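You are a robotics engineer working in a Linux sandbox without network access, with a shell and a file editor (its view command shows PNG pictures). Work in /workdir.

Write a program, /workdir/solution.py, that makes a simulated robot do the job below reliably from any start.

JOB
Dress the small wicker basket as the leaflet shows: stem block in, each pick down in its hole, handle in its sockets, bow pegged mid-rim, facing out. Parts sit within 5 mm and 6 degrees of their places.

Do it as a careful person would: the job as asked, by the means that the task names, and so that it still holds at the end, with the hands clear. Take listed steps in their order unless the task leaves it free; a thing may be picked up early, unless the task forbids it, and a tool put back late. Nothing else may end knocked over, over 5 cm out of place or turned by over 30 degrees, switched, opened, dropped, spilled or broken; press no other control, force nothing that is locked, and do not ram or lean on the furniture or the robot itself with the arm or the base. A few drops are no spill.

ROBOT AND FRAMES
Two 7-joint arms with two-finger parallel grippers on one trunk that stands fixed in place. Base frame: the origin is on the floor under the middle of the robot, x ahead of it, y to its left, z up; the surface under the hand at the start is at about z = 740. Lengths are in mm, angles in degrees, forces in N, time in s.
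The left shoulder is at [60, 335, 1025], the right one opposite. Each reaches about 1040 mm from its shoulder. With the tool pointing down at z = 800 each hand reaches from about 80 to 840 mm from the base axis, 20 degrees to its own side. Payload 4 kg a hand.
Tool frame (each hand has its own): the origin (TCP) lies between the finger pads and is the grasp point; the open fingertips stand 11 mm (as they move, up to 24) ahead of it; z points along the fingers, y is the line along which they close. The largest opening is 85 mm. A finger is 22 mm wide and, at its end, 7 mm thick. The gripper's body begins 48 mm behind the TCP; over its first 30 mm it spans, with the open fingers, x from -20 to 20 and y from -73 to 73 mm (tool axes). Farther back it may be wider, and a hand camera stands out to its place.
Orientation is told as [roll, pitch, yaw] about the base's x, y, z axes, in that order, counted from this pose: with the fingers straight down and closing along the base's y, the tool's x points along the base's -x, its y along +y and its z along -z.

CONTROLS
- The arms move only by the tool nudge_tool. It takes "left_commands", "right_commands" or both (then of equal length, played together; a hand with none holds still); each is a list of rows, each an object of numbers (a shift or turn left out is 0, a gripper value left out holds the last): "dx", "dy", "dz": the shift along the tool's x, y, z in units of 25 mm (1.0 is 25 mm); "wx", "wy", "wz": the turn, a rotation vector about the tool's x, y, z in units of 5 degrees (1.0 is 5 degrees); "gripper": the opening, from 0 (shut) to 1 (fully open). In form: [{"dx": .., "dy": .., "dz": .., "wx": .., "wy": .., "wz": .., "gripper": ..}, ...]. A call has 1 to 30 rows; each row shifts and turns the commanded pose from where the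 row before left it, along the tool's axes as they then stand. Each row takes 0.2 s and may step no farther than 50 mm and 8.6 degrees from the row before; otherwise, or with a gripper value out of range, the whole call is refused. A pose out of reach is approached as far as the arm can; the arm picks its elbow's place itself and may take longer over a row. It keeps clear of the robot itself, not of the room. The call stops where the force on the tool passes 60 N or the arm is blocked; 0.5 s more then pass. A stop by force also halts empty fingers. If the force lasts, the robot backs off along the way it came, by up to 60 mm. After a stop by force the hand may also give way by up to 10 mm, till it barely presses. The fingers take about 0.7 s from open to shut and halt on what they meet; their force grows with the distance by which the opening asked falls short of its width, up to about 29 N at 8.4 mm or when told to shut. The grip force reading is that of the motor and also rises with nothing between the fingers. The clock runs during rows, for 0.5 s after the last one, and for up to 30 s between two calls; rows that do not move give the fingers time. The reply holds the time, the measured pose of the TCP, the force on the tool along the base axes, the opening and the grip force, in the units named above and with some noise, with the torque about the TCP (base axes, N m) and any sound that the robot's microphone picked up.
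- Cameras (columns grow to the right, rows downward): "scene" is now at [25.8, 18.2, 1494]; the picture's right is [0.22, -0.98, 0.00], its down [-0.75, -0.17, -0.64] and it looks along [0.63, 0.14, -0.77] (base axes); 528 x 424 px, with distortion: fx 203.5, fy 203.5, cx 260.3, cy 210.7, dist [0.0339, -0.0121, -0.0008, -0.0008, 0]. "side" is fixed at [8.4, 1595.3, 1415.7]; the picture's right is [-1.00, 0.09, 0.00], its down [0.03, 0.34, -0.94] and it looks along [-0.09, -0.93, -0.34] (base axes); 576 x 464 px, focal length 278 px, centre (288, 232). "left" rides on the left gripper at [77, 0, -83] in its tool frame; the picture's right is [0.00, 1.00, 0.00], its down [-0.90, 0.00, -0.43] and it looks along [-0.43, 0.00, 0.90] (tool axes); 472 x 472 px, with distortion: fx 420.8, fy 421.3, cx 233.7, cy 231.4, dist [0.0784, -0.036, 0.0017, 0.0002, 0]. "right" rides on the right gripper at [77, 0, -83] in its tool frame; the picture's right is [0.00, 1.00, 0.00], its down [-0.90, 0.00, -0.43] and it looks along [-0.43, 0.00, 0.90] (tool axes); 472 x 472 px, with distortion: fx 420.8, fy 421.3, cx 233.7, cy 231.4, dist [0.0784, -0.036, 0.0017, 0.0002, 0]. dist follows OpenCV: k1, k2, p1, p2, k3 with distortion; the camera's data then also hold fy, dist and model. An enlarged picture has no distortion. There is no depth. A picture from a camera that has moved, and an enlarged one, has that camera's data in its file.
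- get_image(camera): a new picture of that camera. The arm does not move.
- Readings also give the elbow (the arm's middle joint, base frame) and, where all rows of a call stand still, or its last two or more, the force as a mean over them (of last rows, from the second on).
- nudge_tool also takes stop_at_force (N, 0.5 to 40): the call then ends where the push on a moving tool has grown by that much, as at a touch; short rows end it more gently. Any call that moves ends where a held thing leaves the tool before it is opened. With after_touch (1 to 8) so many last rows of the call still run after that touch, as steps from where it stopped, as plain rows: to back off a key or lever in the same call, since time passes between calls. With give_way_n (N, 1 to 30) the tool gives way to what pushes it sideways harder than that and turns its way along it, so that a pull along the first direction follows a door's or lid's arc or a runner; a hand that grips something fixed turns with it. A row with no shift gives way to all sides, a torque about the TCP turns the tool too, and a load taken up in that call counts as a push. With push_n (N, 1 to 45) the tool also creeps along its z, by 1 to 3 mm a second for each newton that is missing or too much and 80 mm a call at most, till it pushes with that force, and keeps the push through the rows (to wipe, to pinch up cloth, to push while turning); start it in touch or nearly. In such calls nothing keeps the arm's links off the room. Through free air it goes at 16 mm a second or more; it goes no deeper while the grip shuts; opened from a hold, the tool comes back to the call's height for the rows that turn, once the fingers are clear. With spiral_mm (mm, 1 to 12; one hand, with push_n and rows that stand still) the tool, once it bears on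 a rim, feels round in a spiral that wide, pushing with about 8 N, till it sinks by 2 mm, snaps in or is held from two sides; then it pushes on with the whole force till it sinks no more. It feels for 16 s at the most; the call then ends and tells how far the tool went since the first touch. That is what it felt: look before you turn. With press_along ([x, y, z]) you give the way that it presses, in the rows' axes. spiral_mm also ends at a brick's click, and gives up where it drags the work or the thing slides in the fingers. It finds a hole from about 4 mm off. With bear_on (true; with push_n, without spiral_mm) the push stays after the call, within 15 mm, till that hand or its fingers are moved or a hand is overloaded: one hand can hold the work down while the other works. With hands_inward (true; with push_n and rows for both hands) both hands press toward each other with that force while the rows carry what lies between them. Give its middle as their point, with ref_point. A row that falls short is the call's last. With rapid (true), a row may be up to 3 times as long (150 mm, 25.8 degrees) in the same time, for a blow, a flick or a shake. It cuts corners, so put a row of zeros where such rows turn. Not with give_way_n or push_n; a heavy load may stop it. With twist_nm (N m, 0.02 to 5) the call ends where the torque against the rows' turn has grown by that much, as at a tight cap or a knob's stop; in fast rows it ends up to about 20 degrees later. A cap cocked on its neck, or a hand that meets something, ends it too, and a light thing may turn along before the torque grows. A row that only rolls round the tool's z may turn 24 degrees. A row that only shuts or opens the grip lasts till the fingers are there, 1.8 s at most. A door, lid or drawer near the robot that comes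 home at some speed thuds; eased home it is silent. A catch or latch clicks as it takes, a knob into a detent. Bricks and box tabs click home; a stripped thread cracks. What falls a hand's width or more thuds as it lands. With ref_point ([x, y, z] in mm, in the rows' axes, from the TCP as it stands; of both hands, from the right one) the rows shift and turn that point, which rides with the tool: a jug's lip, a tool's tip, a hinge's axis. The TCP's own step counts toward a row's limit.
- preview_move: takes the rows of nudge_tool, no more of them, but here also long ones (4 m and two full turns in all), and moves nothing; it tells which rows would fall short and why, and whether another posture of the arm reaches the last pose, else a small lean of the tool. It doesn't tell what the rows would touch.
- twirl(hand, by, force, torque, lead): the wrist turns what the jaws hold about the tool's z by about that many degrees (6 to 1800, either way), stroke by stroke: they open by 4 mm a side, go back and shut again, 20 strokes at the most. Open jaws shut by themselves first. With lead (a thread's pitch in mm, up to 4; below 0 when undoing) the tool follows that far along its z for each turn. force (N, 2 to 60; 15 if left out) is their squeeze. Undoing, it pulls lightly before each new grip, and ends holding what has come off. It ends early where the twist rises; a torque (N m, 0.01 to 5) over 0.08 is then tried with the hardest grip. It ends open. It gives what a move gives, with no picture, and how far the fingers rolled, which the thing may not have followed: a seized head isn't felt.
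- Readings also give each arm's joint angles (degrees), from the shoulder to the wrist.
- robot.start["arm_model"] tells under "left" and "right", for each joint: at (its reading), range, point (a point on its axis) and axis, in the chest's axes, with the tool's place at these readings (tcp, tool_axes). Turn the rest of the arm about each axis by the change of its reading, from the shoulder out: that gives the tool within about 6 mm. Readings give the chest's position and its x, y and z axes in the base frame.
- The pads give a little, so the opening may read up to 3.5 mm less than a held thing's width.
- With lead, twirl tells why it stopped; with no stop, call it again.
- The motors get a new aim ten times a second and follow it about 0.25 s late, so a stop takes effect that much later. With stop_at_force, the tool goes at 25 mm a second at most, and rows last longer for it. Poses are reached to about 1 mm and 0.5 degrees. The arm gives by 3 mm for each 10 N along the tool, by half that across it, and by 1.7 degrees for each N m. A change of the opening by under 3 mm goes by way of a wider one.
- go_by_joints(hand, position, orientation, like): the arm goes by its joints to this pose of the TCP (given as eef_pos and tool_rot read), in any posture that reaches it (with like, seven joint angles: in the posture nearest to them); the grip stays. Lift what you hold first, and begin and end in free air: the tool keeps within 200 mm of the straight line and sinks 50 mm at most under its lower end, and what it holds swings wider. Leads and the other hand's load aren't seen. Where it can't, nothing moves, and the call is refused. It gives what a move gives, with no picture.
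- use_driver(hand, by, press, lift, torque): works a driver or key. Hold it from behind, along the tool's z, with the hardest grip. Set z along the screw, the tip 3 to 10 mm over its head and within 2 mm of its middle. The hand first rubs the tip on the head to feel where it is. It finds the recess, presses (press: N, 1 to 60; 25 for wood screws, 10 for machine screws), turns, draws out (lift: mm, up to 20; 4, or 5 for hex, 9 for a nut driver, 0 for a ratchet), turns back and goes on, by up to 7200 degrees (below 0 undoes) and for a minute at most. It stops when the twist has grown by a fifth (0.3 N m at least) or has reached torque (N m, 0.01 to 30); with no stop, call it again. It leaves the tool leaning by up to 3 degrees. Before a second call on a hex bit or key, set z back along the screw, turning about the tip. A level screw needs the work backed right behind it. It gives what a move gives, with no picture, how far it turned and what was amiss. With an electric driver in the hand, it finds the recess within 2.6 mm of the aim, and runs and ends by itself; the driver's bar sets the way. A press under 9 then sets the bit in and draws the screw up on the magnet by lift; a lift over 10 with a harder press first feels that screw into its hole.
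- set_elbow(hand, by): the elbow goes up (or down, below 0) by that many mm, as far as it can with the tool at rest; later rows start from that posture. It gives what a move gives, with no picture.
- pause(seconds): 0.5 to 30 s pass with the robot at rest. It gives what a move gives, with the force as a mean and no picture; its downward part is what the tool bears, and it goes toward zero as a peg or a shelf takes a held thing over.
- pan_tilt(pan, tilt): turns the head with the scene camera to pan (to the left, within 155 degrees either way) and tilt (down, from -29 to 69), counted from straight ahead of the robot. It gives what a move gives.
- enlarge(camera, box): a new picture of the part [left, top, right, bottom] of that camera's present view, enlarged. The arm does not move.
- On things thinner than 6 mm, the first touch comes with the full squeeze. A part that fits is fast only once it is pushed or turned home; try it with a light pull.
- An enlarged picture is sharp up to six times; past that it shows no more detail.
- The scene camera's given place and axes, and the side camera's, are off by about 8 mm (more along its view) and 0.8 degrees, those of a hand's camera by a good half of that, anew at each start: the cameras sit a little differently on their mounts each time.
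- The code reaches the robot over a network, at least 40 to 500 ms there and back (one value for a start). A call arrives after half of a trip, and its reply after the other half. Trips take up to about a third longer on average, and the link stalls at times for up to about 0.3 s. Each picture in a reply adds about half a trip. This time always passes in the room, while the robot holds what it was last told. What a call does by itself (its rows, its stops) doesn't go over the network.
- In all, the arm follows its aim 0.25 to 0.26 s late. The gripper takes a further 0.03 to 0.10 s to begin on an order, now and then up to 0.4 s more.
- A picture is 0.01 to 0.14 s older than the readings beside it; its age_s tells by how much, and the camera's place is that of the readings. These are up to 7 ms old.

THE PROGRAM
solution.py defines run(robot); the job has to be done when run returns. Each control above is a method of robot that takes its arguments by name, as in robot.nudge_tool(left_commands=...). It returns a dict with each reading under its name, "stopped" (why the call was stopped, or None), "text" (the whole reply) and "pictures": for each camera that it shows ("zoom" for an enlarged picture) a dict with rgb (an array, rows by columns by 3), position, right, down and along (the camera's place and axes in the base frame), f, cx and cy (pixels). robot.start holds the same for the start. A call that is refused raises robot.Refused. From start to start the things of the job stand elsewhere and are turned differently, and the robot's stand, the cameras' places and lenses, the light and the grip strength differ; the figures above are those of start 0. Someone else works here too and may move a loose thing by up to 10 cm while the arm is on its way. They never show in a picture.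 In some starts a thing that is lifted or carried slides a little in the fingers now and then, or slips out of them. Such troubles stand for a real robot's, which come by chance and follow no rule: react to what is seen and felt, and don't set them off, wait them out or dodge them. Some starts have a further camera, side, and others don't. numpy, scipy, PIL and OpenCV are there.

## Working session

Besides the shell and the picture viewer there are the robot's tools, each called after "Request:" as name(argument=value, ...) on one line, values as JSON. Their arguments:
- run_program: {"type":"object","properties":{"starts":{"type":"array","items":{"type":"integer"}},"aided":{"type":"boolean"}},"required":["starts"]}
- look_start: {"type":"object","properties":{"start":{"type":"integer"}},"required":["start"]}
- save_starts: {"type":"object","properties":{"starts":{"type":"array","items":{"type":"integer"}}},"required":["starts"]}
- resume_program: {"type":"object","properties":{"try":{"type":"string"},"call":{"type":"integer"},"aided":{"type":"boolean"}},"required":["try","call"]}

Start 0 reads:
time_s: 0.0
left_eef_pos: [397.7, 230.6, 1142.7]
left_tool_rot: [0.0, 0.0, 0.0]
left_wrist_force: [0.5, -0.2, 0.4]
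left_moment: [0.01, 0.02, -0.01]
left_gripper_width: 85.1
left_grasp_force: 0.1
left_joint angles: [1.1, 5.9, -17.2, 82.8, 1.7, 91.5, 161.9]
left_elbow: [102.6, 338.3, 1447.0]
right_eef_pos: [448.2, -102.2, 1122.6]
right_tool_rot: [0.0, 0.0, 0.0]
right_wrist_force: [0.0, -0.4, 1.0]
right_moment: [0.01, 0.02, -0.04]
right_gripper_width: 85.4
right_grasp_force: 0.0
right_joint angles: [15.7, 20.5, -22.9, 68.9, 7.9, 92.1, 143.0]
right_elbow: [199.8, -295.3, 1421.6]
chest position: [0.1, -0.1, 1024.7]
chest axes: [[1.0, -0.0002, 0.0], [0.0002, 1.0, 0.0], [0.0, 0.0, 1.0]]
head pan, tilt: [12.5, 50.0]
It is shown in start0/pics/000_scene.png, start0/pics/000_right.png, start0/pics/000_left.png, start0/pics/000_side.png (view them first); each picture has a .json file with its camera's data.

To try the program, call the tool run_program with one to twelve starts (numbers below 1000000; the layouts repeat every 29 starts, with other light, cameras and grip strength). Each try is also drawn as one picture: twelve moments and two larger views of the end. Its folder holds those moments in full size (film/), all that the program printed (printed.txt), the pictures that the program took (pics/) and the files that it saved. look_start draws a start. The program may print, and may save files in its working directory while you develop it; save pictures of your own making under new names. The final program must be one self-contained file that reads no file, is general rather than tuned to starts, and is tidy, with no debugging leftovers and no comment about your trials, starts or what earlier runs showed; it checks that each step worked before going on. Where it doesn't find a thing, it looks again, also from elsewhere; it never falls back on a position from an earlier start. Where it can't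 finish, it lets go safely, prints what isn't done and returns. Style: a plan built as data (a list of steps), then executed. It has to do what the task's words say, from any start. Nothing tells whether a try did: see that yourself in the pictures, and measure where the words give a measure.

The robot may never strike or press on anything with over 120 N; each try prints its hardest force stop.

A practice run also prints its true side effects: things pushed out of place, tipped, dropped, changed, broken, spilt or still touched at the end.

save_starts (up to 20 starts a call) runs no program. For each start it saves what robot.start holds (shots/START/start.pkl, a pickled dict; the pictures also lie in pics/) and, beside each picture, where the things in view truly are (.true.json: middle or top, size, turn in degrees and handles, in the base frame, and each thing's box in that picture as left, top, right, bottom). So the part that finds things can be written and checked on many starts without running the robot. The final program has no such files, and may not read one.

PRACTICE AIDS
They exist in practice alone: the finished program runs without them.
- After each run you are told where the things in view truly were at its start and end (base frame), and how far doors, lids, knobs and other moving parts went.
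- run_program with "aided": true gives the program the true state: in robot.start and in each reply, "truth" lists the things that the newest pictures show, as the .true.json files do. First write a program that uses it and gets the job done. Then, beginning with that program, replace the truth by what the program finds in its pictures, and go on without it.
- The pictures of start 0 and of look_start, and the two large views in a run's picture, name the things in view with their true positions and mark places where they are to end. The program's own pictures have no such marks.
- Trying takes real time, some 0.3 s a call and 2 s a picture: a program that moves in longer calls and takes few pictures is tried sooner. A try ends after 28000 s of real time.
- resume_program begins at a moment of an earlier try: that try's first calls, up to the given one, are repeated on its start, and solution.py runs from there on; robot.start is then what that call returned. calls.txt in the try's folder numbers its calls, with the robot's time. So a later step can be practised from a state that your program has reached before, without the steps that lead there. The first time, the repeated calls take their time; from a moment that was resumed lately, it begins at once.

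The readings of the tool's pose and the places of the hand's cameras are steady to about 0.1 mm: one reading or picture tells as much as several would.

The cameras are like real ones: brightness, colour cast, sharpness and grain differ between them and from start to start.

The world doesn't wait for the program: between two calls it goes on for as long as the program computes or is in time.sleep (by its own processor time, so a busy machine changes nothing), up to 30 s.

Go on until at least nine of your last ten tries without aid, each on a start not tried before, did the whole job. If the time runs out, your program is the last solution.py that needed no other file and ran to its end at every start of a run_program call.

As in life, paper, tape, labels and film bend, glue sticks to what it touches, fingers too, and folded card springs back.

```bash
cd /workdir; ls -laR . | head -60; for f in start0/pics/*.json; do echo $f; cat $f; echo; done; nproc; free -g; python3 -c "import numpy, scipy, cv2, PIL, sys; print(sys.version, numpy.__version__, scipy.__version__, cv2.__version__, PIL.__version__)"
```

```text
.:
total 16
drwxr-xr-x  4 agent agent 4096 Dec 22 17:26 .
drwxr-xr-x 22 root  root  4096 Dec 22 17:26 ..
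drwxr-xr-x  2 agent agent 4096 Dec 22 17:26 pics
drwxr-xr-x  3 agent agent 4096 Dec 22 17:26 start0

./pics:
total 8
drwxr-xr-x 2 agent agent 4096 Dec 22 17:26 .
drwxr-xr-x 4 agent agent 4096 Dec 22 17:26 ..

./start0:
total 12
drwxr-xr-x 3 agent agent 4096 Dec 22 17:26 .
drwxr-xr-x 4 agent agent 4096 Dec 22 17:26 ..
drwxr-xr-x 2 agent agent 4096 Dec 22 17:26 pics

./start0/pics:
total 1284
drwxr-xr-x 2 agent agent   4096 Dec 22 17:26 .
drwxr-xr-x 3 agent agent   4096 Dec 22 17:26 ..
-rw-r--r-- 1 agent agent    271 Jan  1  1970 000_left.json
-rw-r--r-- 1 agent agent 291514 Jan  1  1970 000_left.png
-rw-r--r-- 1 agent agent    272 Jan  1  1970 000_right.json
-rw-r--r-- 1 agent agent 288902 Jan  1  1970 000_right.png
-rw-r--r-- 1 agent agent    273 Jan  1  1970 000_scene.json
-rw-r--r-- 1 agent agent 315584 Jan  1  1970 000_scene.png
-rw-r--r-- 1 agent agent    193 Jan  1  1970 000_side.json
-rw-r--r-- 1 agent agent 382985 Jan  1  1970 000_side.png
start0/pics/000_left.json
{"position": [320.8, 231.3, 1226.0], "right": [0.0012, 1.0, 0.0004], "down": [0.9031, -0.0014, 0.4292], "along": [0.4292, -0.0001, -0.9031], "f": 420.8, "cx": 233.7, "cy": 231.4, "fy": 421.3, "dist": [0.0784, -0.036, 0.0017, 0.0002, 0], "model": "radial", "age_s": 0.068}
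start0/pics/000_right.json
{"position": [371.9, -102.5, 1206.1], "right": [0.0012, 1.0, 0.0005], "down": [0.9033, -0.0015, 0.4291], "along": [0.4291, -0.0001, -0.9033], "f": 420.8, "cx": 233.7, "cy": 231.4, "fy": 421.3, "dist": [0.0784, -0.036, 0.0017, 0.0002, 0], "model": "radial", "age_s": 0.089}
start0/pics/000_scene.json
{"position": [25.8, 18.2, 1494.0], "right": [0.2163, -0.9763, 0.0], "down": [-0.7474, -0.1656, -0.6434], "along": [0.6282, 0.1391, -0.7655], "f": 203.5, "cx": 260.3, "cy": 210.7, "fy": 203.5, "dist": [0.0339, -0.0121, -0.0008, -0.0008, 0], "model": "radial", "age_s": 0.06}
start0/pics/000_side.json
{"position": [8.4, 1595.3, 1415.7], "right": [-0.9959, 0.091, 0.0], "down": [0.0314, 0.3435, -0.9386], "along": [-0.0854, -0.9347, -0.345], "f": 277.8, "cx": 288.0, "cy": 232.0, "age_s": 0.095}
2
               total        used        free      shared  buff/cache   available
Mem:               3           0           3           0           0           3
Swap:              0           0           0
3.13.15 (main, Aug  5 2026, 12:25:43) [GCC 15.3.0] 2.3.5 1.16.1 4.12.0 12.3.0
```

View /workdir/start0/pics/000_scene.png

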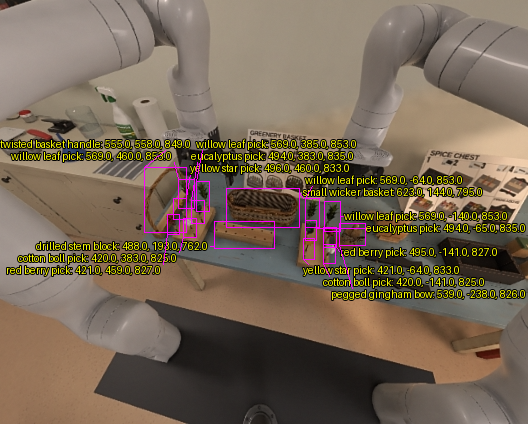

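View /workdir/start0/pics/000_right.png

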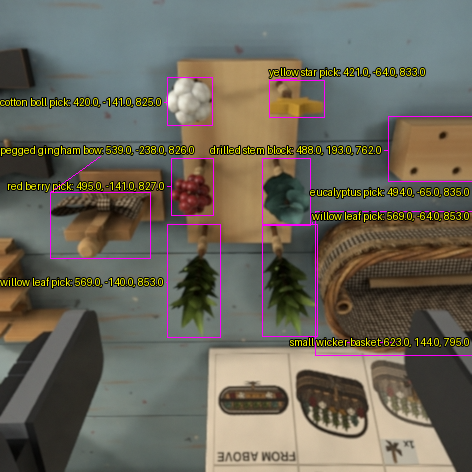

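View /workdir/start0/pics/000_left.png

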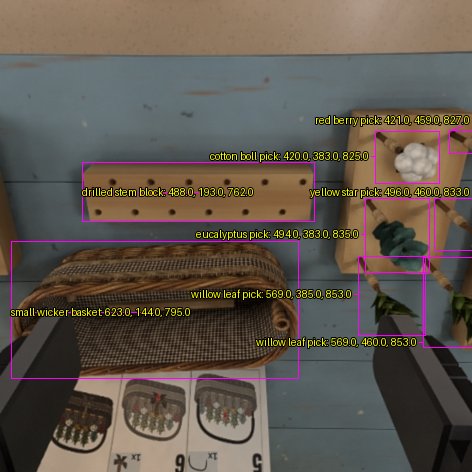

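View /workdir/start0/pics/000_side.png

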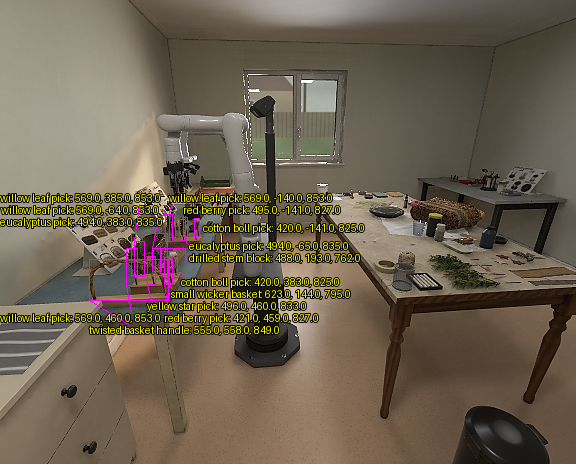

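Request:
save_starts(starts=[0,1,2,3,4,5,6,7,8,9,10,11,12,13,14,15,16,17,18,19])

```text
shots/0: start.pkl, pics/000_scene.true.json, pics/000_right.true.json, pics/000_left.true.json, pics/000_side.true.json
shots/1: start.pkl, pics/000_scene.true.json, pics/000_right.true.json, pics/000_left.true.json, pics/000_side.true.json
shots/2: start.pkl, pics/000_scene.true.json, pics/000_right.true.json, pics/000_left.true.json, pics/000_side.true.json
shots/3: start.pkl, pics/000_scene.true.json, pics/000_right.true.json, pics/000_left.true.json, pics/000_side.true.json
shots/4: start.pkl, pics/000_scene.true.json, pics/000_right.true.json, pics/000_left.true.json, pics/000_side.true.json
shots/5: start.pkl, pics/000_scene.true.json, pics/000_right.true.json, pics/000_left.true.json, pics/000_side.true.json
shots/6: start.pkl, pics/000_scene.true.json, pics/000_right.true.json, pics/000_left.true.json, pics/000_side.true.json
shots/7: start.pkl, pics/000_scene.true.json, pics/000_right.true.json, pics/000_left.true.json, pics/000_side.true.json
shots/8: start.pkl, pics/000_scene.true.json, pics/000_right.true.json, pics/000_left.true.json, pics/000_side.true.json
shots/9: start.pkl, pics/000_scene.true.json, pics/000_right.true.json, pics/000_left.true.json, pics/000_side.true.json
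shots/10: start.pkl, pics/000_scene.true.json, pics/000_right.true.json, pics/000_left.true.json, pics/000_side.true.json
shots/11: start.pkl, pics/000_scene.true.json, pics/000_right.true.json, pics/000_left.true.json, pics/000_side.true.json
shots/12: start.pkl, pics/000_scene.true.json, pics/000_right.true.json, pics/000_left.true.json, pics/000_side.true.json
shots/13: start.pkl, pics/000_scene.true.json, pics/000_right.true.json, pics/000_left.true.json, pics/000_side.true.json
shots/14: start.pkl, pics/000_scene.true.json, pics/000_right.true.json, pics/000_left.true.json, pics/000_side.true.json
shots/15: start.pkl, pics/000_scene.true.json, pics/000_right.true.json, pics/000_left.true.json, pics/000_side.true.json
shots/16: start.pkl, pics/000_scene.true.json, pics/000_right.true.json, pics/000_left.true.json, pics/000_side.true.json
shots/17: start.pkl, pics/000_scene.true.json, pics/000_right.true.json, pics/000_left.true.json, pics/000_side.true.json
shots/18: start.pkl, pics/000_scene.true.json, pics/000_right.true.json, pics/000_left.true.json, pics/000_side.true.json
shots/19: start.pkl, pics/000_scene.true.json, pics/000_right.true.json, pics/000_left.true.json, pics/000_side.true.json
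```

Request:
save_starts(starts=[20,21,22,23,24,25,26,27,28])

```text
shots/20: start.pkl, pics/000_scene.true.json, pics/000_right.true.json, pics/000_left.true.json, pics/000_side.true.json
shots/21: start.pkl, pics/000_scene.true.json, pics/000_right.true.json, pics/000_left.true.json, pics/000_side.true.json
shots/22: start.pkl, pics/000_scene.true.json, pics/000_right.true.json, pics/000_left.true.json, pics/000_side.true.json
shots/23: start.pkl, pics/000_scene.true.json, pics/000_right.true.json, pics/000_left.true.json, pics/000_side.true.json
shots/24: start.pkl, pics/000_scene.true.json, pics/000_right.true.json, pics/000_left.true.json, pics/000_side.true.json
shots/25: start.pkl, pics/000_scene.true.json, pics/000_right.true.json, pics/000_left.true.json, pics/000_side.true.json
shots/26: start.pkl, pics/000_scene.true.json, pics/000_right.true.json, pics/000_left.true.json, pics/000_side.true.json
shots/27: start.pkl, pics/000_scene.true.json, pics/000_right.true.json, pics/000_left.true.json, pics/000_side.true.json
shots/28: start.pkl, pics/000_scene.true.json, pics/000_right.true.json, pics/000_left.true.json, pics/000_side.true.json
```

```bash
cd /workdir; ls -R shots/0; cat shots/0/pics/000_scene.true.json; python3 -c "
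import pickle
d=pickle.load(open('shots/0/start.pkl','rb'))
for k,v in d.items():
    if k=='pictures':
        for c,p in v.items(): print(c,{a:(b if a!='rgb' else b.shape) for a,b in p.items()})
    else: print(k,':',v)
"
```

```text
shots/0:
pics
start.pkl

shots/0/pics:
000_left.json
000_left.png
000_left.true.json
000_right.json
000_right.png
000_right.true.json
000_scene.json
000_scene.png
000_scene.true.json
000_side.json
000_side.png
000_side.true.json
{"time_s": 0.0, "things": [{"name": "small wicker basket", "centre": [623.0, 144.0, 795.0], "size": [319.0, 123.0, 110.0], "yaw": -87.0, "tilt": 0, "foot_top_z": [740.0, 850.0], "box": [226, 188, 299, 227]}, {"name": "drilled stem block", "centre": [488.0, 193.0, 762.0], "size": [252.0, 56.0, 45.0], "yaw": -90.0, "tilt": 0, "foot_top_z": [740.0, 785.0], "box": [214, 221, 274, 248]}, {"name": "red berry pick", "centre": [495.0, -141.0, 827.0], "size": [33.0, 33.0, 155.0], "yaw": -90.0, "tilt": 1, "foot_top_z": [750.0, 905.0], "box": [323, 227, 336, 247]}, {"name": "cotton boll pick", "centre": [420.0, 383.0, 825.0], "size": [32.0, 33.0, 149.0], "yaw": -90.0, "tilt": 0, "foot_top_z": [750.0, 899.0], "box": [183, 218, 196, 237]}, {"name": "yellow star pick", "centre": [421.0, -64.0, 833.0], "size": [38.0, 10.0, 166.0], "yaw": -90.0, "tilt": 1, "foot_top_z": [750.0, 916.0], "box": [303, 238, 314, 259]}, {"name": "yellow star pick", "centre": [496.0, 460.0, 833.0], "size": [38.0, 10.0, 166.0], "yaw": -90.0, "tilt": 1, "foot_top_z": [750.0, 916.0], "box": [173, 198, 186, 219]}, {"name": "cotton boll pick", "centre": [420.0, -141.0, 825.0], "size": [32.0, 33.0, 149.0], "yaw": -90.0, "tilt": 0, "foot_top_z": [750.0, 899.0], "box": [323, 244, 335, 263]}, {"name": "red berry pick", "centre": [421.0, 459.0, 827.0], "size": [33.0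, 33.0, 155.0], "yaw": -90.0, "tilt": 1, "foot_top_z": [750.0, 905.0], "box": [167, 214, 179, 234]}, {"name": "eucalyptus pick", "centre": [494.0, 383.0, 835.0], "size": [37.0, 34.0, 171.0], "yaw": -90.0, "tilt": 1, "foot_top_z": [750.0, 921.0], "box": [191, 200, 204, 223]}, {"name": "willow leaf pick", "centre": [569.0, -64.0, 853.0], "size": [40.0, 41.0, 205.0], "yaw": -90.0, "tilt": 1, "foot_top_z": [750.0, 956.0], "box": [305, 198, 319, 227]}, {"name": "willow leaf pick", "centre": [569.0, 460.0, 853.0], "size": [40.0, 41.0, 205.0], "yaw": -90.0, "tilt": 1, "foot_top_z": [750.0, 956.0], "box": [178, 179, 194, 208]}, {"name": "willow leaf pick", "centre": [569.0, -140.0, 853.0], "size": [40.0, 41.0, 205.0], "yaw": -90.0, "tilt": 1, "foot_top_z": [750.0, 956.0], "box": [324, 201, 340, 231]}, {"name": "willow leaf pick", "centre": [569.0, 385.0, 853.0], "size": [40.0, 41.0, 205.0], "yaw": -90.0, "tilt": 1, "foot_top_z": [750.0, 956.0], "box": [196, 181, 209, 211]}, {"name": "eucalyptus pick", "centre": [494.0, -65.0, 835.0], "size": [37.0, 34.0, 171.0], "yaw": -90.0, "tilt": 1, "foot_top_z": [750.0, 921.0], "box": [305, 220, 316, 240]}, {"name": "twisted basket handle", "centre": [555.0, 558.0, 849.0], "size": [296.0, 14.0, 202.0], "yaw": 0.0, "tilt": 2, "foot_top_z": [748.0, 950.0], "box": [144, 167, 186, 232]}, {"name": "pegged gingham bow", "centre": [539.0, -238.0, 826.0], "size": [82.0, 36.0, 116.0], "yaw": -90.0, "tilt": 1, "foot_top_z": [768.0, 884.0], "box": [339, 223, 365, 245]}]}stopped : None
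text : time_s: 0.0
left_eef_pos: [397.7, 230.6, 1142.7]
left_tool_rot: [0.0, 0.0, 0.0]
left_wrist_force: [0.5, -0.2, 0.4]
left_moment: [0.01, 0.02, -0.01]
left_gripper_width: 85.1
left_grasp_force: 0.1
left_joint angles: [1.1, 5.9, -17.2, 82.8, 1.7, 91.5, 161.9]
left_elbow: [102.6, 338.3, 1447.0]
right_eef_pos: [448.2, -102.2, 1122.6]
right_tool_rot: [0.0, 0.0, 0.0]
right_wrist_force: [0.0, -0.4, 1.0]
right_moment: [0.01, 0.02, -0.04]
right_gripper_width: 85.4
right_grasp_force: 0.0
right_joint angles: [15.7, 20.5, -22.9, 68.9, 7.9, 92.1, 143.0]
right_elbow: [199.8, -295.3, 1421.6]
chest position: [0.1, -0.1, 1024.7]
chest axes: [[1.0, -0.0002, 0.0], [0.0002, 1.0, 0.0], [0.0, 0.0, 1.0]]
head pan, tilt: [12.5, 50.0]
time_s : 0.0
left_eef_pos : [397.7, 230.6, 1142.7]
left_tool_rot : [0.0, 0.0, 0.0]
left_wrist_force : [0.5, -0.2, 0.4]
left_moment : [0.01, 0.02, -0.01]
left_gripper_width : 85.1
left_grasp_force : 0.1
left_joint angles : [1.1, 5.9, -17.2, 82.8, 1.7, 91.5, 161.9]
left_elbow : [102.6, 338.3, 1447.0]
right_eef_pos : [448.2, -102.2, 1122.6]
right_tool_rot : [0.0, 0.0, 0.0]
right_wrist_force : [0.0, -0.4, 1.0]
right_moment : [0.01, 0.02, -0.04]
right_gripper_width : 85.4
right_grasp_force : 0.0
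right_joint angles : [15.7, 20.5, -22.9, 68.9, 7.9, 92.1, 143.0]
right_elbow : [199.8, -295.3, 1421.6]
chest position : [0.1, -0.1, 1024.7]
chest axes : [[1.0, -0.0002, 0.0], [0.0002, 1.0, 0.0], [0.0, 0.0, 1.0]]
head pan, tilt : [12.5, 50.0]
scene {'position': array([  25.8,   18.2, 1494. ]), 'right': array([ 0.2163, -0.9763,  0.    ]), 'down': array([-0.7474, -0.1656, -0.6434]), 'along': array([ 0.6282,  0.1391, -0.7655]), 'f': 203.5, 'cx': 260.3, 'cy': 210.7, 'fy': 203.5, 'dist': array([ 0.0339, -0.0121, -0.0008, -0.0008,  0.    ]), 'model': 'radial', 'age_s': 0.06, 'rgb': (424, 528, 3)}
right {'position': array([ 371.9, -102.5, 1206.1]), 'right': array([1.2e-03, 1.0e+00, 5.0e-04]), 'down': array([ 0.9033, -0.0015,  0.4291]), 'along': array([ 4.291e-01, -1.000e-04, -9.033e-01]), 'f': 420.8, 'cx': 233.7, 'cy': 231.4, 'fy': 421.3, 'dist': array([ 0.0784, -0.036 ,  0.0017,  0.0002,  0.    ]), 'model': 'radial', 'age_s': 0.089, 'rgb': (472, 472, 3)}
left {'position': array([ 320.8,  231.3, 1226. ]), 'right': array([1.2e-03, 1.0e+00, 4.0e-04]), 'down': array([ 0.9031, -0.0014,  0.4292]), 'along': array([ 4.292e-01, -1.000e-04, -9.031e-01]), 'f': 420.8, 'cx': 233.7, 'cy': 231.4, 'fy': 421.3, 'dist': array([ 0.0784, -0.036 ,  0.0017,  0.0002,  0.    ]), 'model': 'radial', 'age_s': 0.068, 'rgb': (472, 472, 3)}
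side {'position': array([   8.4, 1595.3, 1415.7]), 'right': array([-0.9959,  0.091 ,  0.    ]), 'down': array([ 0.0314,  0.3435, -0.9386]), 'along': array([-0.0854, -0.9347, -0.345 ]), 'f': 277.8, 'cx': 288.0, 'cy': 232.0, 'age_s': 0.095, 'rgb': (464, 576, 3)}
arm_model : {'left': {'at': [1.09, 5.86, -17.17, 82.85, 1.73, 91.55, 161.88], 'range': [[-175.0, 175.0], [-126.0, 126.0], [-175.0, 175.0], [2.0, 145.0], [-175.0, 175.0], [-117.0, 117.0], [-175.0, 175.0]], 'point': [[60.0, 330.0, -128.4], [60.1, 335.4, 0.0], [81.7, 341.3, 209.3], [101.2, 334.9, 418.8], [297.2, 264.0, 424.6], [397.8, 230.9, 427.5], [397.7, 230.7, 260.0]], 'axis': [[0.0, 0.0, -1.0], [0.0191, 0.9998, 0.0], [0.102, -0.0019, 0.9948], [0.3119, 0.9497, -0.0301], [0.95, -0.3111, 0.0271], [0.3112, 0.9503, 0.0], [0.0001, -0.0001, -1.0]], 'slides': [False, False, False, False, False, False, False], 'tcp': [397.8, 230.7, 118.0], 'tool_axes': [[-1.0, 0.0002, -0.0001], [0.0002, 1.0, -0.0001], [0.0001, -0.0001, -1.0]]}, 'right': {'at': [15.66, 20.52, -22.93, 68.86, 7.86, 92.09, 143.0], 'range': [[-175.0, 175.0], [-126.0, 126.0], [-175.0, 175.0], [2.0, 145.0], [-175.0, 175.0], [-117.0, 117.0], [-175.0, 175.0]], 'point': [[60.0, -330.0, -128.4], [61.5, -335.2, 0.0], [134.2, -321.4, 197.0], [201.4, -296.5, 394.9], [363.9, -166.1, 403.4], [448.4, -102.3, 407.3], [448.3, -102.1, 239.9]], 'axis': [[0.0, 0.0, 1.0], [-0.27, 0.9629, 0.0], [-0.3376, -0.0947, -0.9365], [-0.6, 0.7882, 0.1366], [-0.7982, -0.6013, -0.0367], [-0.6017, 0.7987, 0.0], [-0.0002, -0.0001, 1.0]], 'slides': [False, False, False, False, False, False, False], 'tcp': [448.3, -102.1, 97.8], 'tool_axes': [[-1.0, 0.0002, -0.0002], [0.0002, 1.0, 0.0001], [0.0002, 0.0001, -1.0]]}}
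```

```bash
cd /workdir; mkdir -p tmp; cat > tmp/mont.py <<'E'
import sys,numpy as np
from PIL import Image, ImageDraw
def mont(files,out,cols=3,scale=1,labels=None,crop=None):
    ims=[Image.open(f).convert('RGB') if isinstance(f,str) else Image.fromarray(f) for f in files]
    if crop: ims=[i.crop(crop) for i in ims]
    ims=[i.resize((int(i.width*scale),int(i.height*scale)),Image.LANCZOS) for i in ims]
    w=max(i.width for i in ims);h=max(i.height for i in ims)
    rows=(len(ims)+cols-1)//cols
    M=Image.new('RGB',(w*cols,h*rows))
    for k,i in enumerate(ims):
        M.paste(i,((k%cols)*w,(k//cols)*h))
        if labels: ImageDraw.Draw(M).text(((k%cols)*w+3,(k//cols)*h+3),str(labels[k]),fill=(255,255,0))
    M.save(out)
E
python3 -c "
import sys;sys.path.insert(0,'tmp')
from mont import mont
mont([f'shots/{i}/pics/000_scene.png' for i in range(9)],'tmp/a.png',3,1,list(range(9)))
mont([f'shots/{i}/pics/000_scene.png' for i in range(9,18)],'tmp/b.png',3,1,list(range(9,18)))
import json,pickle
for i in range(29):
    T={}
    t=json.load(open(f'shots/{i}/pics/000_scene.true.json'))['things']
    d=pickle.load(open(f'shots/{i}/start.pkl','rb'))
    print(i,len(t),d['left_eef_pos'],d['right_eef_pos'],d['head pan, tilt'],list(d['pictures']))
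    for x in t:
        if 'pick' not in x['name']: print('    ',x['name'],x['centre'],x['size'],x['yaw'],x['foot_top_z'])
"
```

```text
0 16 [397.7, 230.6, 1142.7] [448.2, -102.2, 1122.6] [12.5, 50.0] ['scene', 'right', 'left', 'side']
     small wicker basket [623.0, 144.0, 795.0] [319.0, 123.0, 110.0] -87.0 [740.0, 850.0]
     drilled stem block [488.0, 193.0, 762.0] [252.0, 56.0, 45.0] -90.0 [740.0, 785.0]
     twisted basket handle [555.0, 558.0, 849.0] [296.0, 14.0, 202.0] 0.0 [748.0, 950.0]
     pegged gingham bow [539.0, -238.0, 826.0] [82.0, 36.0, 116.0] -90.0 [768.0, 884.0]
1 16 [396.5, 232.5, 1139.9] [438.9, -137.1, 1047.7] [8.9, 42.9] ['scene', 'right', 'left', 'side']
     small wicker basket [655.0, 114.0, 795.0] [319.0, 123.0, 110.0] -90.0 [740.0, 850.0]
     drilled stem block [486.0, 92.0, 762.0] [252.0, 56.0, 45.0] -72.0 [740.0, 785.0]
     twisted basket handle [605.0, 508.0, 849.0] [296.0, 14.0, 202.0] 0.0 [748.0, 950.0]
     pegged gingham bow [589.0, -288.0, 826.0] [82.0, 36.0, 116.0] -90.0 [768.0, 884.0]
2 16 [361.2, 105.9, 1146.3] [429.9, -163.5, 1063.1] [6.7, 51.5] ['scene', 'right', 'left', 'side']
     small wicker basket [601.0, 44.0, 795.0] [319.0, 123.0, 110.0] -83.0 [740.0, 850.0]
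     drilled stem block [457.0, 49.0, 762.0] [252.0, 56.0, 45.0] -97.0 [740.0, 785.0]
     twisted basket handle [555.0, 458.0, 849.0] [296.0, 14.0, 202.0] 0.0 [748.0, 950.0]
     pegged gingham bow [539.0, -338.0, 826.0] [82.0, 36.0, 116.0] -90.0 [768.0, 884.0]
3 16 [401.1, 224.7, 1132.1] [438.4, -139.3, 1095.5] [15.7, 51.1] ['scene', 'right', 'left', 'side']
     small wicker basket [634.0, 178.0, 795.0] [319.0, 123.0, 110.0] -93.0 [740.0, 850.0]
     drilled stem block [453.0, 106.0, 762.0] [252.0, 56.0, 45.0] -86.0 [740.0, 785.0]
     twisted basket handle [555.0, 558.0, 849.0] [296.0, 14.0, 202.0] 0.0 [748.0, 950.0]
     pegged gingham bow [539.0, -238.0, 826.0] [82.0, 36.0, 116.0] -90.0 [768.0, 884.0]
4 16 [451.1, 303.3, 1115.8] [446.0, -112.2, 1134.5] [15.3, 50.4] ['scene', 'right', 'left', 'side']
     small wicker basket [616.0, 134.0, 795.0] [319.0, 123.0, 110.0] -91.0 [740.0, 850.0]
     drilled stem block [448.0, 154.0, 762.0] [252.0, 56.0, 45.0] -106.0 [740.0, 785.0]
     twisted basket handle [555.0, 558.0, 849.0] [296.0, 14.0, 202.0] 0.0 [748.0, 950.0]
     pegged gingham bow [539.0, -238.0, 826.0] [82.0, 36.0, 116.0] -90.0 [768.0, 884.0]
5 16 [402.9, 221.8, 1095.5] [435.4, -147.5, 1095.4] [14.2, 51.5] ['scene', 'right', 'left', 'side']
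     small wicker basket [595.0, 135.0, 795.0] [319.0, 123.0, 110.0] -87.0 [740.0, 850.0]
     drilled stem block [449.0, 112.0, 762.0] [252.0, 56.0, 45.0] -96.0 [740.0, 785.0]
     twisted basket handle [555.0, 558.0, 849.0] [296.0, 14.0, 202.0] 0.0 [748.0, 950.0]
     pegged gingham bow [539.0, -238.0, 826.0] [82.0, 36.0, 116.0] -90.0 [768.0, 884.0]
6 16 [401.7, 223.6, 1133.0] [449.3, -602.7, 1086.0] [13.6, 47.6] ['scene', 'right', 'left', 'side']
     small wicker basket [666.0, 147.0, 795.0] [319.0, 123.0, 110.0] -86.0 [740.0, 850.0]
     drilled stem block [532.0, 220.0, 762.0] [252.0, 56.0, 45.0] -93.0 [740.0, 785.0]
     twisted basket handle [655.0, 558.0, 849.0] [296.0, 14.0, 202.0] 0.0 [748.0, 950.0]
     pegged gingham bow [639.0, -238.0, 826.0] [82.0, 36.0, 116.0] -90.0 [768.0, 884.0]
7 16 [473.8, 266.4, 1062.7] [365.2, -89.1, 1140.6] [15.6, 50.5] ['scene', 'right', 'left', 'side']
     small wicker basket [601.0, 143.0, 795.0] [319.0, 123.0, 110.0] -84.0 [740.0, 850.0]
     drilled stem block [429.0, 112.0, 762.0] [252.0, 56.0, 45.0] -103.0 [740.0, 785.0]
     twisted basket handle [555.0, 558.0, 849.0] [296.0, 14.0, 202.0] 0.0 [748.0, 950.0]
     pegged gingham bow [539.0, -238.0, 826.0] [82.0, 36.0, 116.0] -90.0 [768.0, 884.0]
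8 16 [296.3, 586.4, 1084.2] [443.1, -122.9, 1059.9] [3.1, 44.3] ['scene', 'right', 'left', 'side']
     small wicker basket [733.0, 115.0, 795.0] [319.0, 123.0, 110.0] -92.0 [740.0, 850.0]
     drilled stem block [570.0, 62.0, 762.0] [252.0, 56.0, 45.0] -86.0 [740.0, 785.0]
     twisted basket handle [705.0, 508.0, 849.0] [296.0, 14.0, 202.0] 0.0 [748.0, 950.0]
     pegged gingham bow [689.0, -288.0, 826.0] [82.0, 36.0, 116.0] -90.0 [768.0, 884.0]
9 16 [428.0, 168.5, 1106.2] [416.3, -195.4, 1079.9] [6.7, 51.9] ['scene', 'right', 'left', 'side']
     small wicker basket [549.0, 57.0, 795.0] [319.0, 123.0, 110.0] -93.0 [740.0, 850.0]
     drilled stem block [401.0, 35.0, 762.0] [252.0, 56.0, 45.0] -87.0 [740.0, 785.0]
     twisted basket handle [555.0, 458.0, 849.0] [296.0, 14.0, 202.0] 0.0 [748.0, 950.0]
     pegged gingham bow [539.0, -338.0, 826.0] [82.0, 36.0, 116.0] -90.0 [768.0, 884.0]
10 16 [475.4, 263.2, 1039.8] [447.0, -108.6, 1037.0] [15.8, 52.6] ['scene', 'right', 'left', 'side']
     small wicker basket [616.0, 136.0, 795.0] [319.0, 123.0, 110.0] -94.0 [740.0, 850.0]
     drilled stem block [421.0, 202.0, 762.0] [252.0, 56.0, 45.0] -99.0 [740.0, 785.0]
     twisted basket handle [555.0, 558.0, 849.0] [296.0, 14.0, 202.0] 0.0 [748.0, 950.0]
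     pegged gingham bow [539.0, -238.0, 826.0] [82.0, 36.0, 116.0] -90.0 [768.0, 884.0]
11 16 [377.5, 262.5, 1145.7] [443.4, -122.2, 1066.4] [12.7, 51.5] ['scene', 'right', 'left', 'side']
     small wicker basket [619.0, 150.0, 795.0] [319.0, 123.0, 110.0] -92.0 [740.0, 850.0]
     drilled stem block [404.0, 124.0, 762.0] [252.0, 56.0, 45.0] -94.0 [740.0, 785.0]
     twisted basket handle [555.0, 558.0, 849.0] [296.0, 14.0, 202.0] 0.0 [748.0, 950.0]
     pegged gingham bow [539.0, -238.0, 826.0] [82.0, 36.0, 116.0] -90.0 [768.0, 884.0]
12 16 [440.0, 319.6, 1065.7] [437.0, -142.5, 1105.8] [15.6, 49.1] ['scene', 'right', 'left', 'side']
     small wicker basket [611.0, 150.0, 795.0] [319.0, 123.0, 110.0] -99.0 [740.0, 850.0]
     drilled stem block [407.0, 156.0, 762.0] [252.0, 56.0, 45.0] -88.0 [740.0, 785.0]
     twisted basket handle [555.0, 558.0, 849.0] [296.0, 14.0, 202.0] 0.0 [748.0, 950.0]
     pegged gingham bow [539.0, -238.0, 826.0] [82.0, 36.0, 116.0] -90.0 [768.0, 884.0]
13 16 [477.2, 259.6, 1063.7] [432.3, -156.6, 1145.5] [10.1, 51.3] ['scene', 'right', 'left', 'side']
     small wicker basket [658.0, 117.0, 795.0] [319.0, 123.0, 110.0] -90.0 [740.0, 850.0]
     drilled stem block [483.0, 95.0, 762.0] [252.0, 56.0, 45.0] -83.0 [740.0, 785.0]
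     twisted basket handle [605.0, 508.0, 849.0] [296.0, 14.0, 202.0] 0.0 [748.0, 950.0]
     pegged gingham bow [589.0, -288.0, 826.0] [82.0, 36.0, 116.0] -90.0 [768.0, 884.0]
14 16 [471.8, 269.9, 1055.4] [424.5, -176.7, 1082.2] [11.2, 52.9] ['scene', 'right', 'left', 'side']
     small wicker basket [569.0, 90.0, 795.0] [319.0, 123.0, 110.0] -94.0 [740.0, 850.0]
     drilled stem block [402.0, 130.0, 762.0] [252.0, 56.0, 45.0] -81.0 [740.0, 785.0]
     twisted basket handle [505.0, 508.0, 849.0] [296.0, 14.0, 202.0] 0.0 [748.0, 950.0]
     pegged gingham bow [489.0, -288.0, 826.0] [82.0, 36.0, 116.0] -90.0 [768.0, 884.0]
15 16 [446.3, 310.3, 1067.5] [438.4, -139.0, 1087.8] [13.6, 48.5] ['scene', 'right', 'left', 'side']
     small wicker basket [606.0, 163.0, 795.0] [319.0, 123.0, 110.0] -92.0 [740.0, 850.0]
     drilled stem block [462.0, 183.0, 762.0] [252.0, 56.0, 45.0] -99.0 [740.0, 785.0]
     twisted basket handle [555.0, 558.0, 849.0] [296.0, 14.0, 202.0] 0.0 [748.0, 950.0]
     pegged gingham bow [539.0, -238.0, 826.0] [82.0, 36.0, 116.0] -90.0 [768.0, 884.0]
16 16 [406.2, 215.3, 1125.7] [450.1, -93.5, 1111.7] [15.5, 50.0] ['scene', 'right', 'left', 'side']
     small wicker basket [614.0, 169.0, 795.0] [319.0, 123.0, 110.0] -99.0 [740.0, 850.0]
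     drilled stem block [461.0, 194.0, 762.0] [252.0, 56.0, 45.0] -81.0 [740.0, 785.0]
     twisted basket handle [555.0, 558.0, 849.0] [296.0, 14.0, 202.0] 0.0 [748.0, 950.0]
     pegged gingham bow [539.0, -238.0, 826.0] [82.0, 36.0, 116.0] -90.0 [768.0, 884.0]
17 16 [448.8, 306.3, 1064.0] [444.3, -118.5, 1055.9] [10.6, 51.9] ['scene', 'right', 'left', 'side']
     small wicker basket [723.0, 136.0, 795.0] [319.0, 123.0, 110.0] -87.0 [740.0, 850.0]
     drilled stem block [546.0, 134.0, 762.0] [252.0, 56.0, 45.0] -105.0 [740.0, 785.0]
     twisted basket handle [655.0, 558.0, 849.0] [296.0, 14.0, 202.0] 0.0 [748.0, 950.0]
     pegged gingham bow [639.0, -238.0, 826.0] [82.0, 36.0, 116.0] -90.0 [768.0, 884.0]
18 16 [503.4, 361.3, 1072.1] [453.9, -73.4, 1046.2] [13.1, 54.5] ['scene', 'right', 'left', 'side']
     small wicker basket [606.0, 155.0, 795.0] [319.0, 123.0, 110.0] -90.0 [740.0, 850.0]
     drilled stem block [443.0, 164.0, 762.0] [252.0, 56.0, 45.0] -85.0 [740.0, 785.0]
     twisted basket handle [555.0, 558.0, 849.0] [296.0, 14.0, 202.0] 0.0 [748.0, 950.0]
     pegged gingham bow [539.0, -238.0, 826.0] [82.0, 36.0, 116.0] -90.0 [768.0, 884.0]
19 16 [466.0, 279.6, 1099.0] [360.8, -106.2, 1143.0] [15.2, 49.9] ['scene', 'right', 'left', 'side']
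     small wicker basket [556.0, 152.0, 795.0] [319.0, 123.0, 110.0] -92.0 [740.0, 850.0]
     drilled stem block [429.0, 174.0, 762.0] [252.0, 56.0, 45.0] -95.0 [740.0, 785.0]
     twisted basket handle [555.0, 558.0, 849.0] [296.0, 14.0, 202.0] 0.0 [748.0, 950.0]
     pegged gingham bow [539.0, -238.0, 826.0] [82.0, 36.0, 116.0] -90.0 [768.0, 884.0]
20 16 [403.2, 220.8, 1135.6] [372.8, -50.5, 1080.5] [13.4, 57.2] ['scene', 'right', 'left', 'side']
     small wicker basket [611.0, 174.0, 795.0] [319.0, 123.0, 110.0] -105.0 [740.0, 850.0]
     drilled stem block [448.0, 129.0, 762.0] [252.0, 56.0, 45.0] -92.0 [740.0, 785.0]
     twisted basket handle [555.0, 558.0, 849.0] [296.0, 14.0, 202.0] 0.0 [748.0, 950.0]
     pegged gingham bow [539.0, -238.0, 826.0] [82.0, 36.0, 116.0] -90.0 [768.0, 884.0]
21 16 [452.5, 300.7, 1098.9] [439.7, -134.8, 1119.8] [15.2, 49.8] ['scene', 'right', 'left', 'side']
     small wicker basket [661.0, 185.0, 795.0] [319.0, 123.0, 110.0] -86.0 [740.0, 850.0]
     drilled stem block [515.0, 213.0, 762.0] [252.0, 56.0, 45.0] -87.0 [740.0, 785.0]
     twisted basket handle [655.0, 558.0, 849.0] [296.0, 14.0, 202.0] 0.0 [748.0, 950.0]
     pegged gingham bow [639.0, -238.0, 826.0] [82.0, 36.0, 116.0] -90.0 [768.0, 884.0]
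22 16 [465.6, 280.1, 1076.5] [432.9, -154.8, 1059.3] [9.6, 48.8] ['scene', 'right', 'left', 'side']
     small wicker basket [634.0, 136.0, 795.0] [319.0, 123.0, 110.0] -88.0 [740.0, 850.0]
     drilled stem block [509.0, 100.0, 762.0] [252.0, 56.0, 45.0] -87.0 [740.0, 785.0]
     twisted basket handle [605.0, 508.0, 849.0] [296.0, 14.0, 202.0] 0.0 [748.0, 950.0]
     pegged gingham bow [589.0, -288.0, 826.0] [82.0, 36.0, 116.0] -90.0 [768.0, 884.0]
23 16 [489.7, 235.7, 1059.4] [436.1, -144.9, 1063.0] [6.0, 53.5] ['scene', 'right', 'left', 'side']
     small wicker basket [558.0, 62.0, 795.0] [319.0, 123.0, 110.0] -98.0 [740.0, 850.0]
     drilled stem block [430.0, 71.0, 762.0] [252.0, 56.0, 45.0] -90.0 [740.0, 785.0]
     twisted basket handle [555.0, 458.0, 849.0] [296.0, 14.0, 202.0] 0.0 [748.0, 950.0]
     pegged gingham bow [539.0, -338.0, 826.0] [82.0, 36.0, 116.0] -90.0 [768.0, 884.0]
24 16 [411.8, 204.1, 1141.9] [432.6, -155.4, 1116.2] [7.6, 51.3] ['scene', 'right', 'left', 'side']
     small wicker basket [535.0, 55.0, 795.0] [319.0, 123.0, 110.0] -93.0 [740.0, 850.0]
     drilled stem block [344.0, 9.0, 762.0] [252.0, 56.0, 45.0] -70.0 [740.0, 785.0]
     twisted basket handle [455.0, 458.0, 849.0] [296.0, 14.0, 202.0] 0.0 [748.0, 950.0]
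     pegged gingham bow [439.0, -338.0, 826.0] [82.0, 36.0, 116.0] -90.0 [768.0, 884.0]
25 16 [488.1, 305.9, 1040.9] [435.2, -148.2, 1082.6] [13.4, 50.8] ['scene', 'right', 'left', 'side']
     small wicker basket [581.0, 154.0, 795.0] [319.0, 123.0, 110.0] -84.0 [740.0, 850.0]
     drilled stem block [433.0, 135.0, 762.0] [252.0, 56.0, 45.0] -100.0 [740.0, 785.0]
     twisted basket handle [555.0, 558.0, 849.0] [296.0, 14.0, 202.0] 0.0 [748.0, 950.0]
     pegged gingham bow [539.0, -238.0, 826.0] [82.0, 36.0, 116.0] -90.0 [768.0, 884.0]
26 16 [445.4, 311.0, 1086.7] [444.0, -119.5, 1111.1] [9.9, 40.7] ['scene', 'right', 'left', 'side']
     small wicker basket [707.0, 176.0, 795.0] [319.0, 123.0, 110.0] -93.0 [740.0, 850.0]
     drilled stem block [569.0, 183.0, 762.0] [252.0, 56.0, 45.0] -96.0 [740.0, 785.0]
     twisted basket handle [655.0, 558.0, 849.0] [296.0, 14.0, 202.0] 0.0 [748.0, 950.0]
     pegged gingham bow [639.0, -238.0, 826.0] [82.0, 36.0, 116.0] -90.0 [768.0, 884.0]
27 16 [414.6, 199.0, 1134.4] [412.8, -202.1, 1113.8] [6.6, 51.0] ['scene', 'right', 'left', 'side']
     small wicker basket [569.0, 70.0, 795.0] [319.0, 123.0, 110.0] -96.0 [740.0, 850.0]
     drilled stem block [422.0, 66.0, 762.0] [252.0, 56.0, 45.0] -82.0 [740.0, 785.0]
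     twisted basket handle [555.0, 458.0, 849.0] [296.0, 14.0, 202.0] 0.0 [748.0, 950.0]
     pegged gingham bow [539.0, -338.0, 826.0] [82.0, 36.0, 116.0] -90.0 [768.0, 884.0]
28 16 [402.9, 221.5, 1090.9] [453.0, -77.8, 1051.0] [15.8, 51.0] ['scene', 'right', 'left', 'side']
     small wicker basket [600.0, 171.0, 795.0] [319.0, 123.0, 110.0] -90.0 [740.0, 850.0]
     drilled stem block [393.0, 143.0, 762.0] [252.0, 56.0, 45.0] -91.0 [740.0, 785.0]
     twisted basket handle [555.0, 558.0, 849.0] [296.0, 14.0, 202.0] 0.0 [748.0, 950.0]
     pegged gingham bow [539.0, -238.0, 826.0] [82.0, 36.0, 116.0] -90.0 [768.0, 884.0]
```

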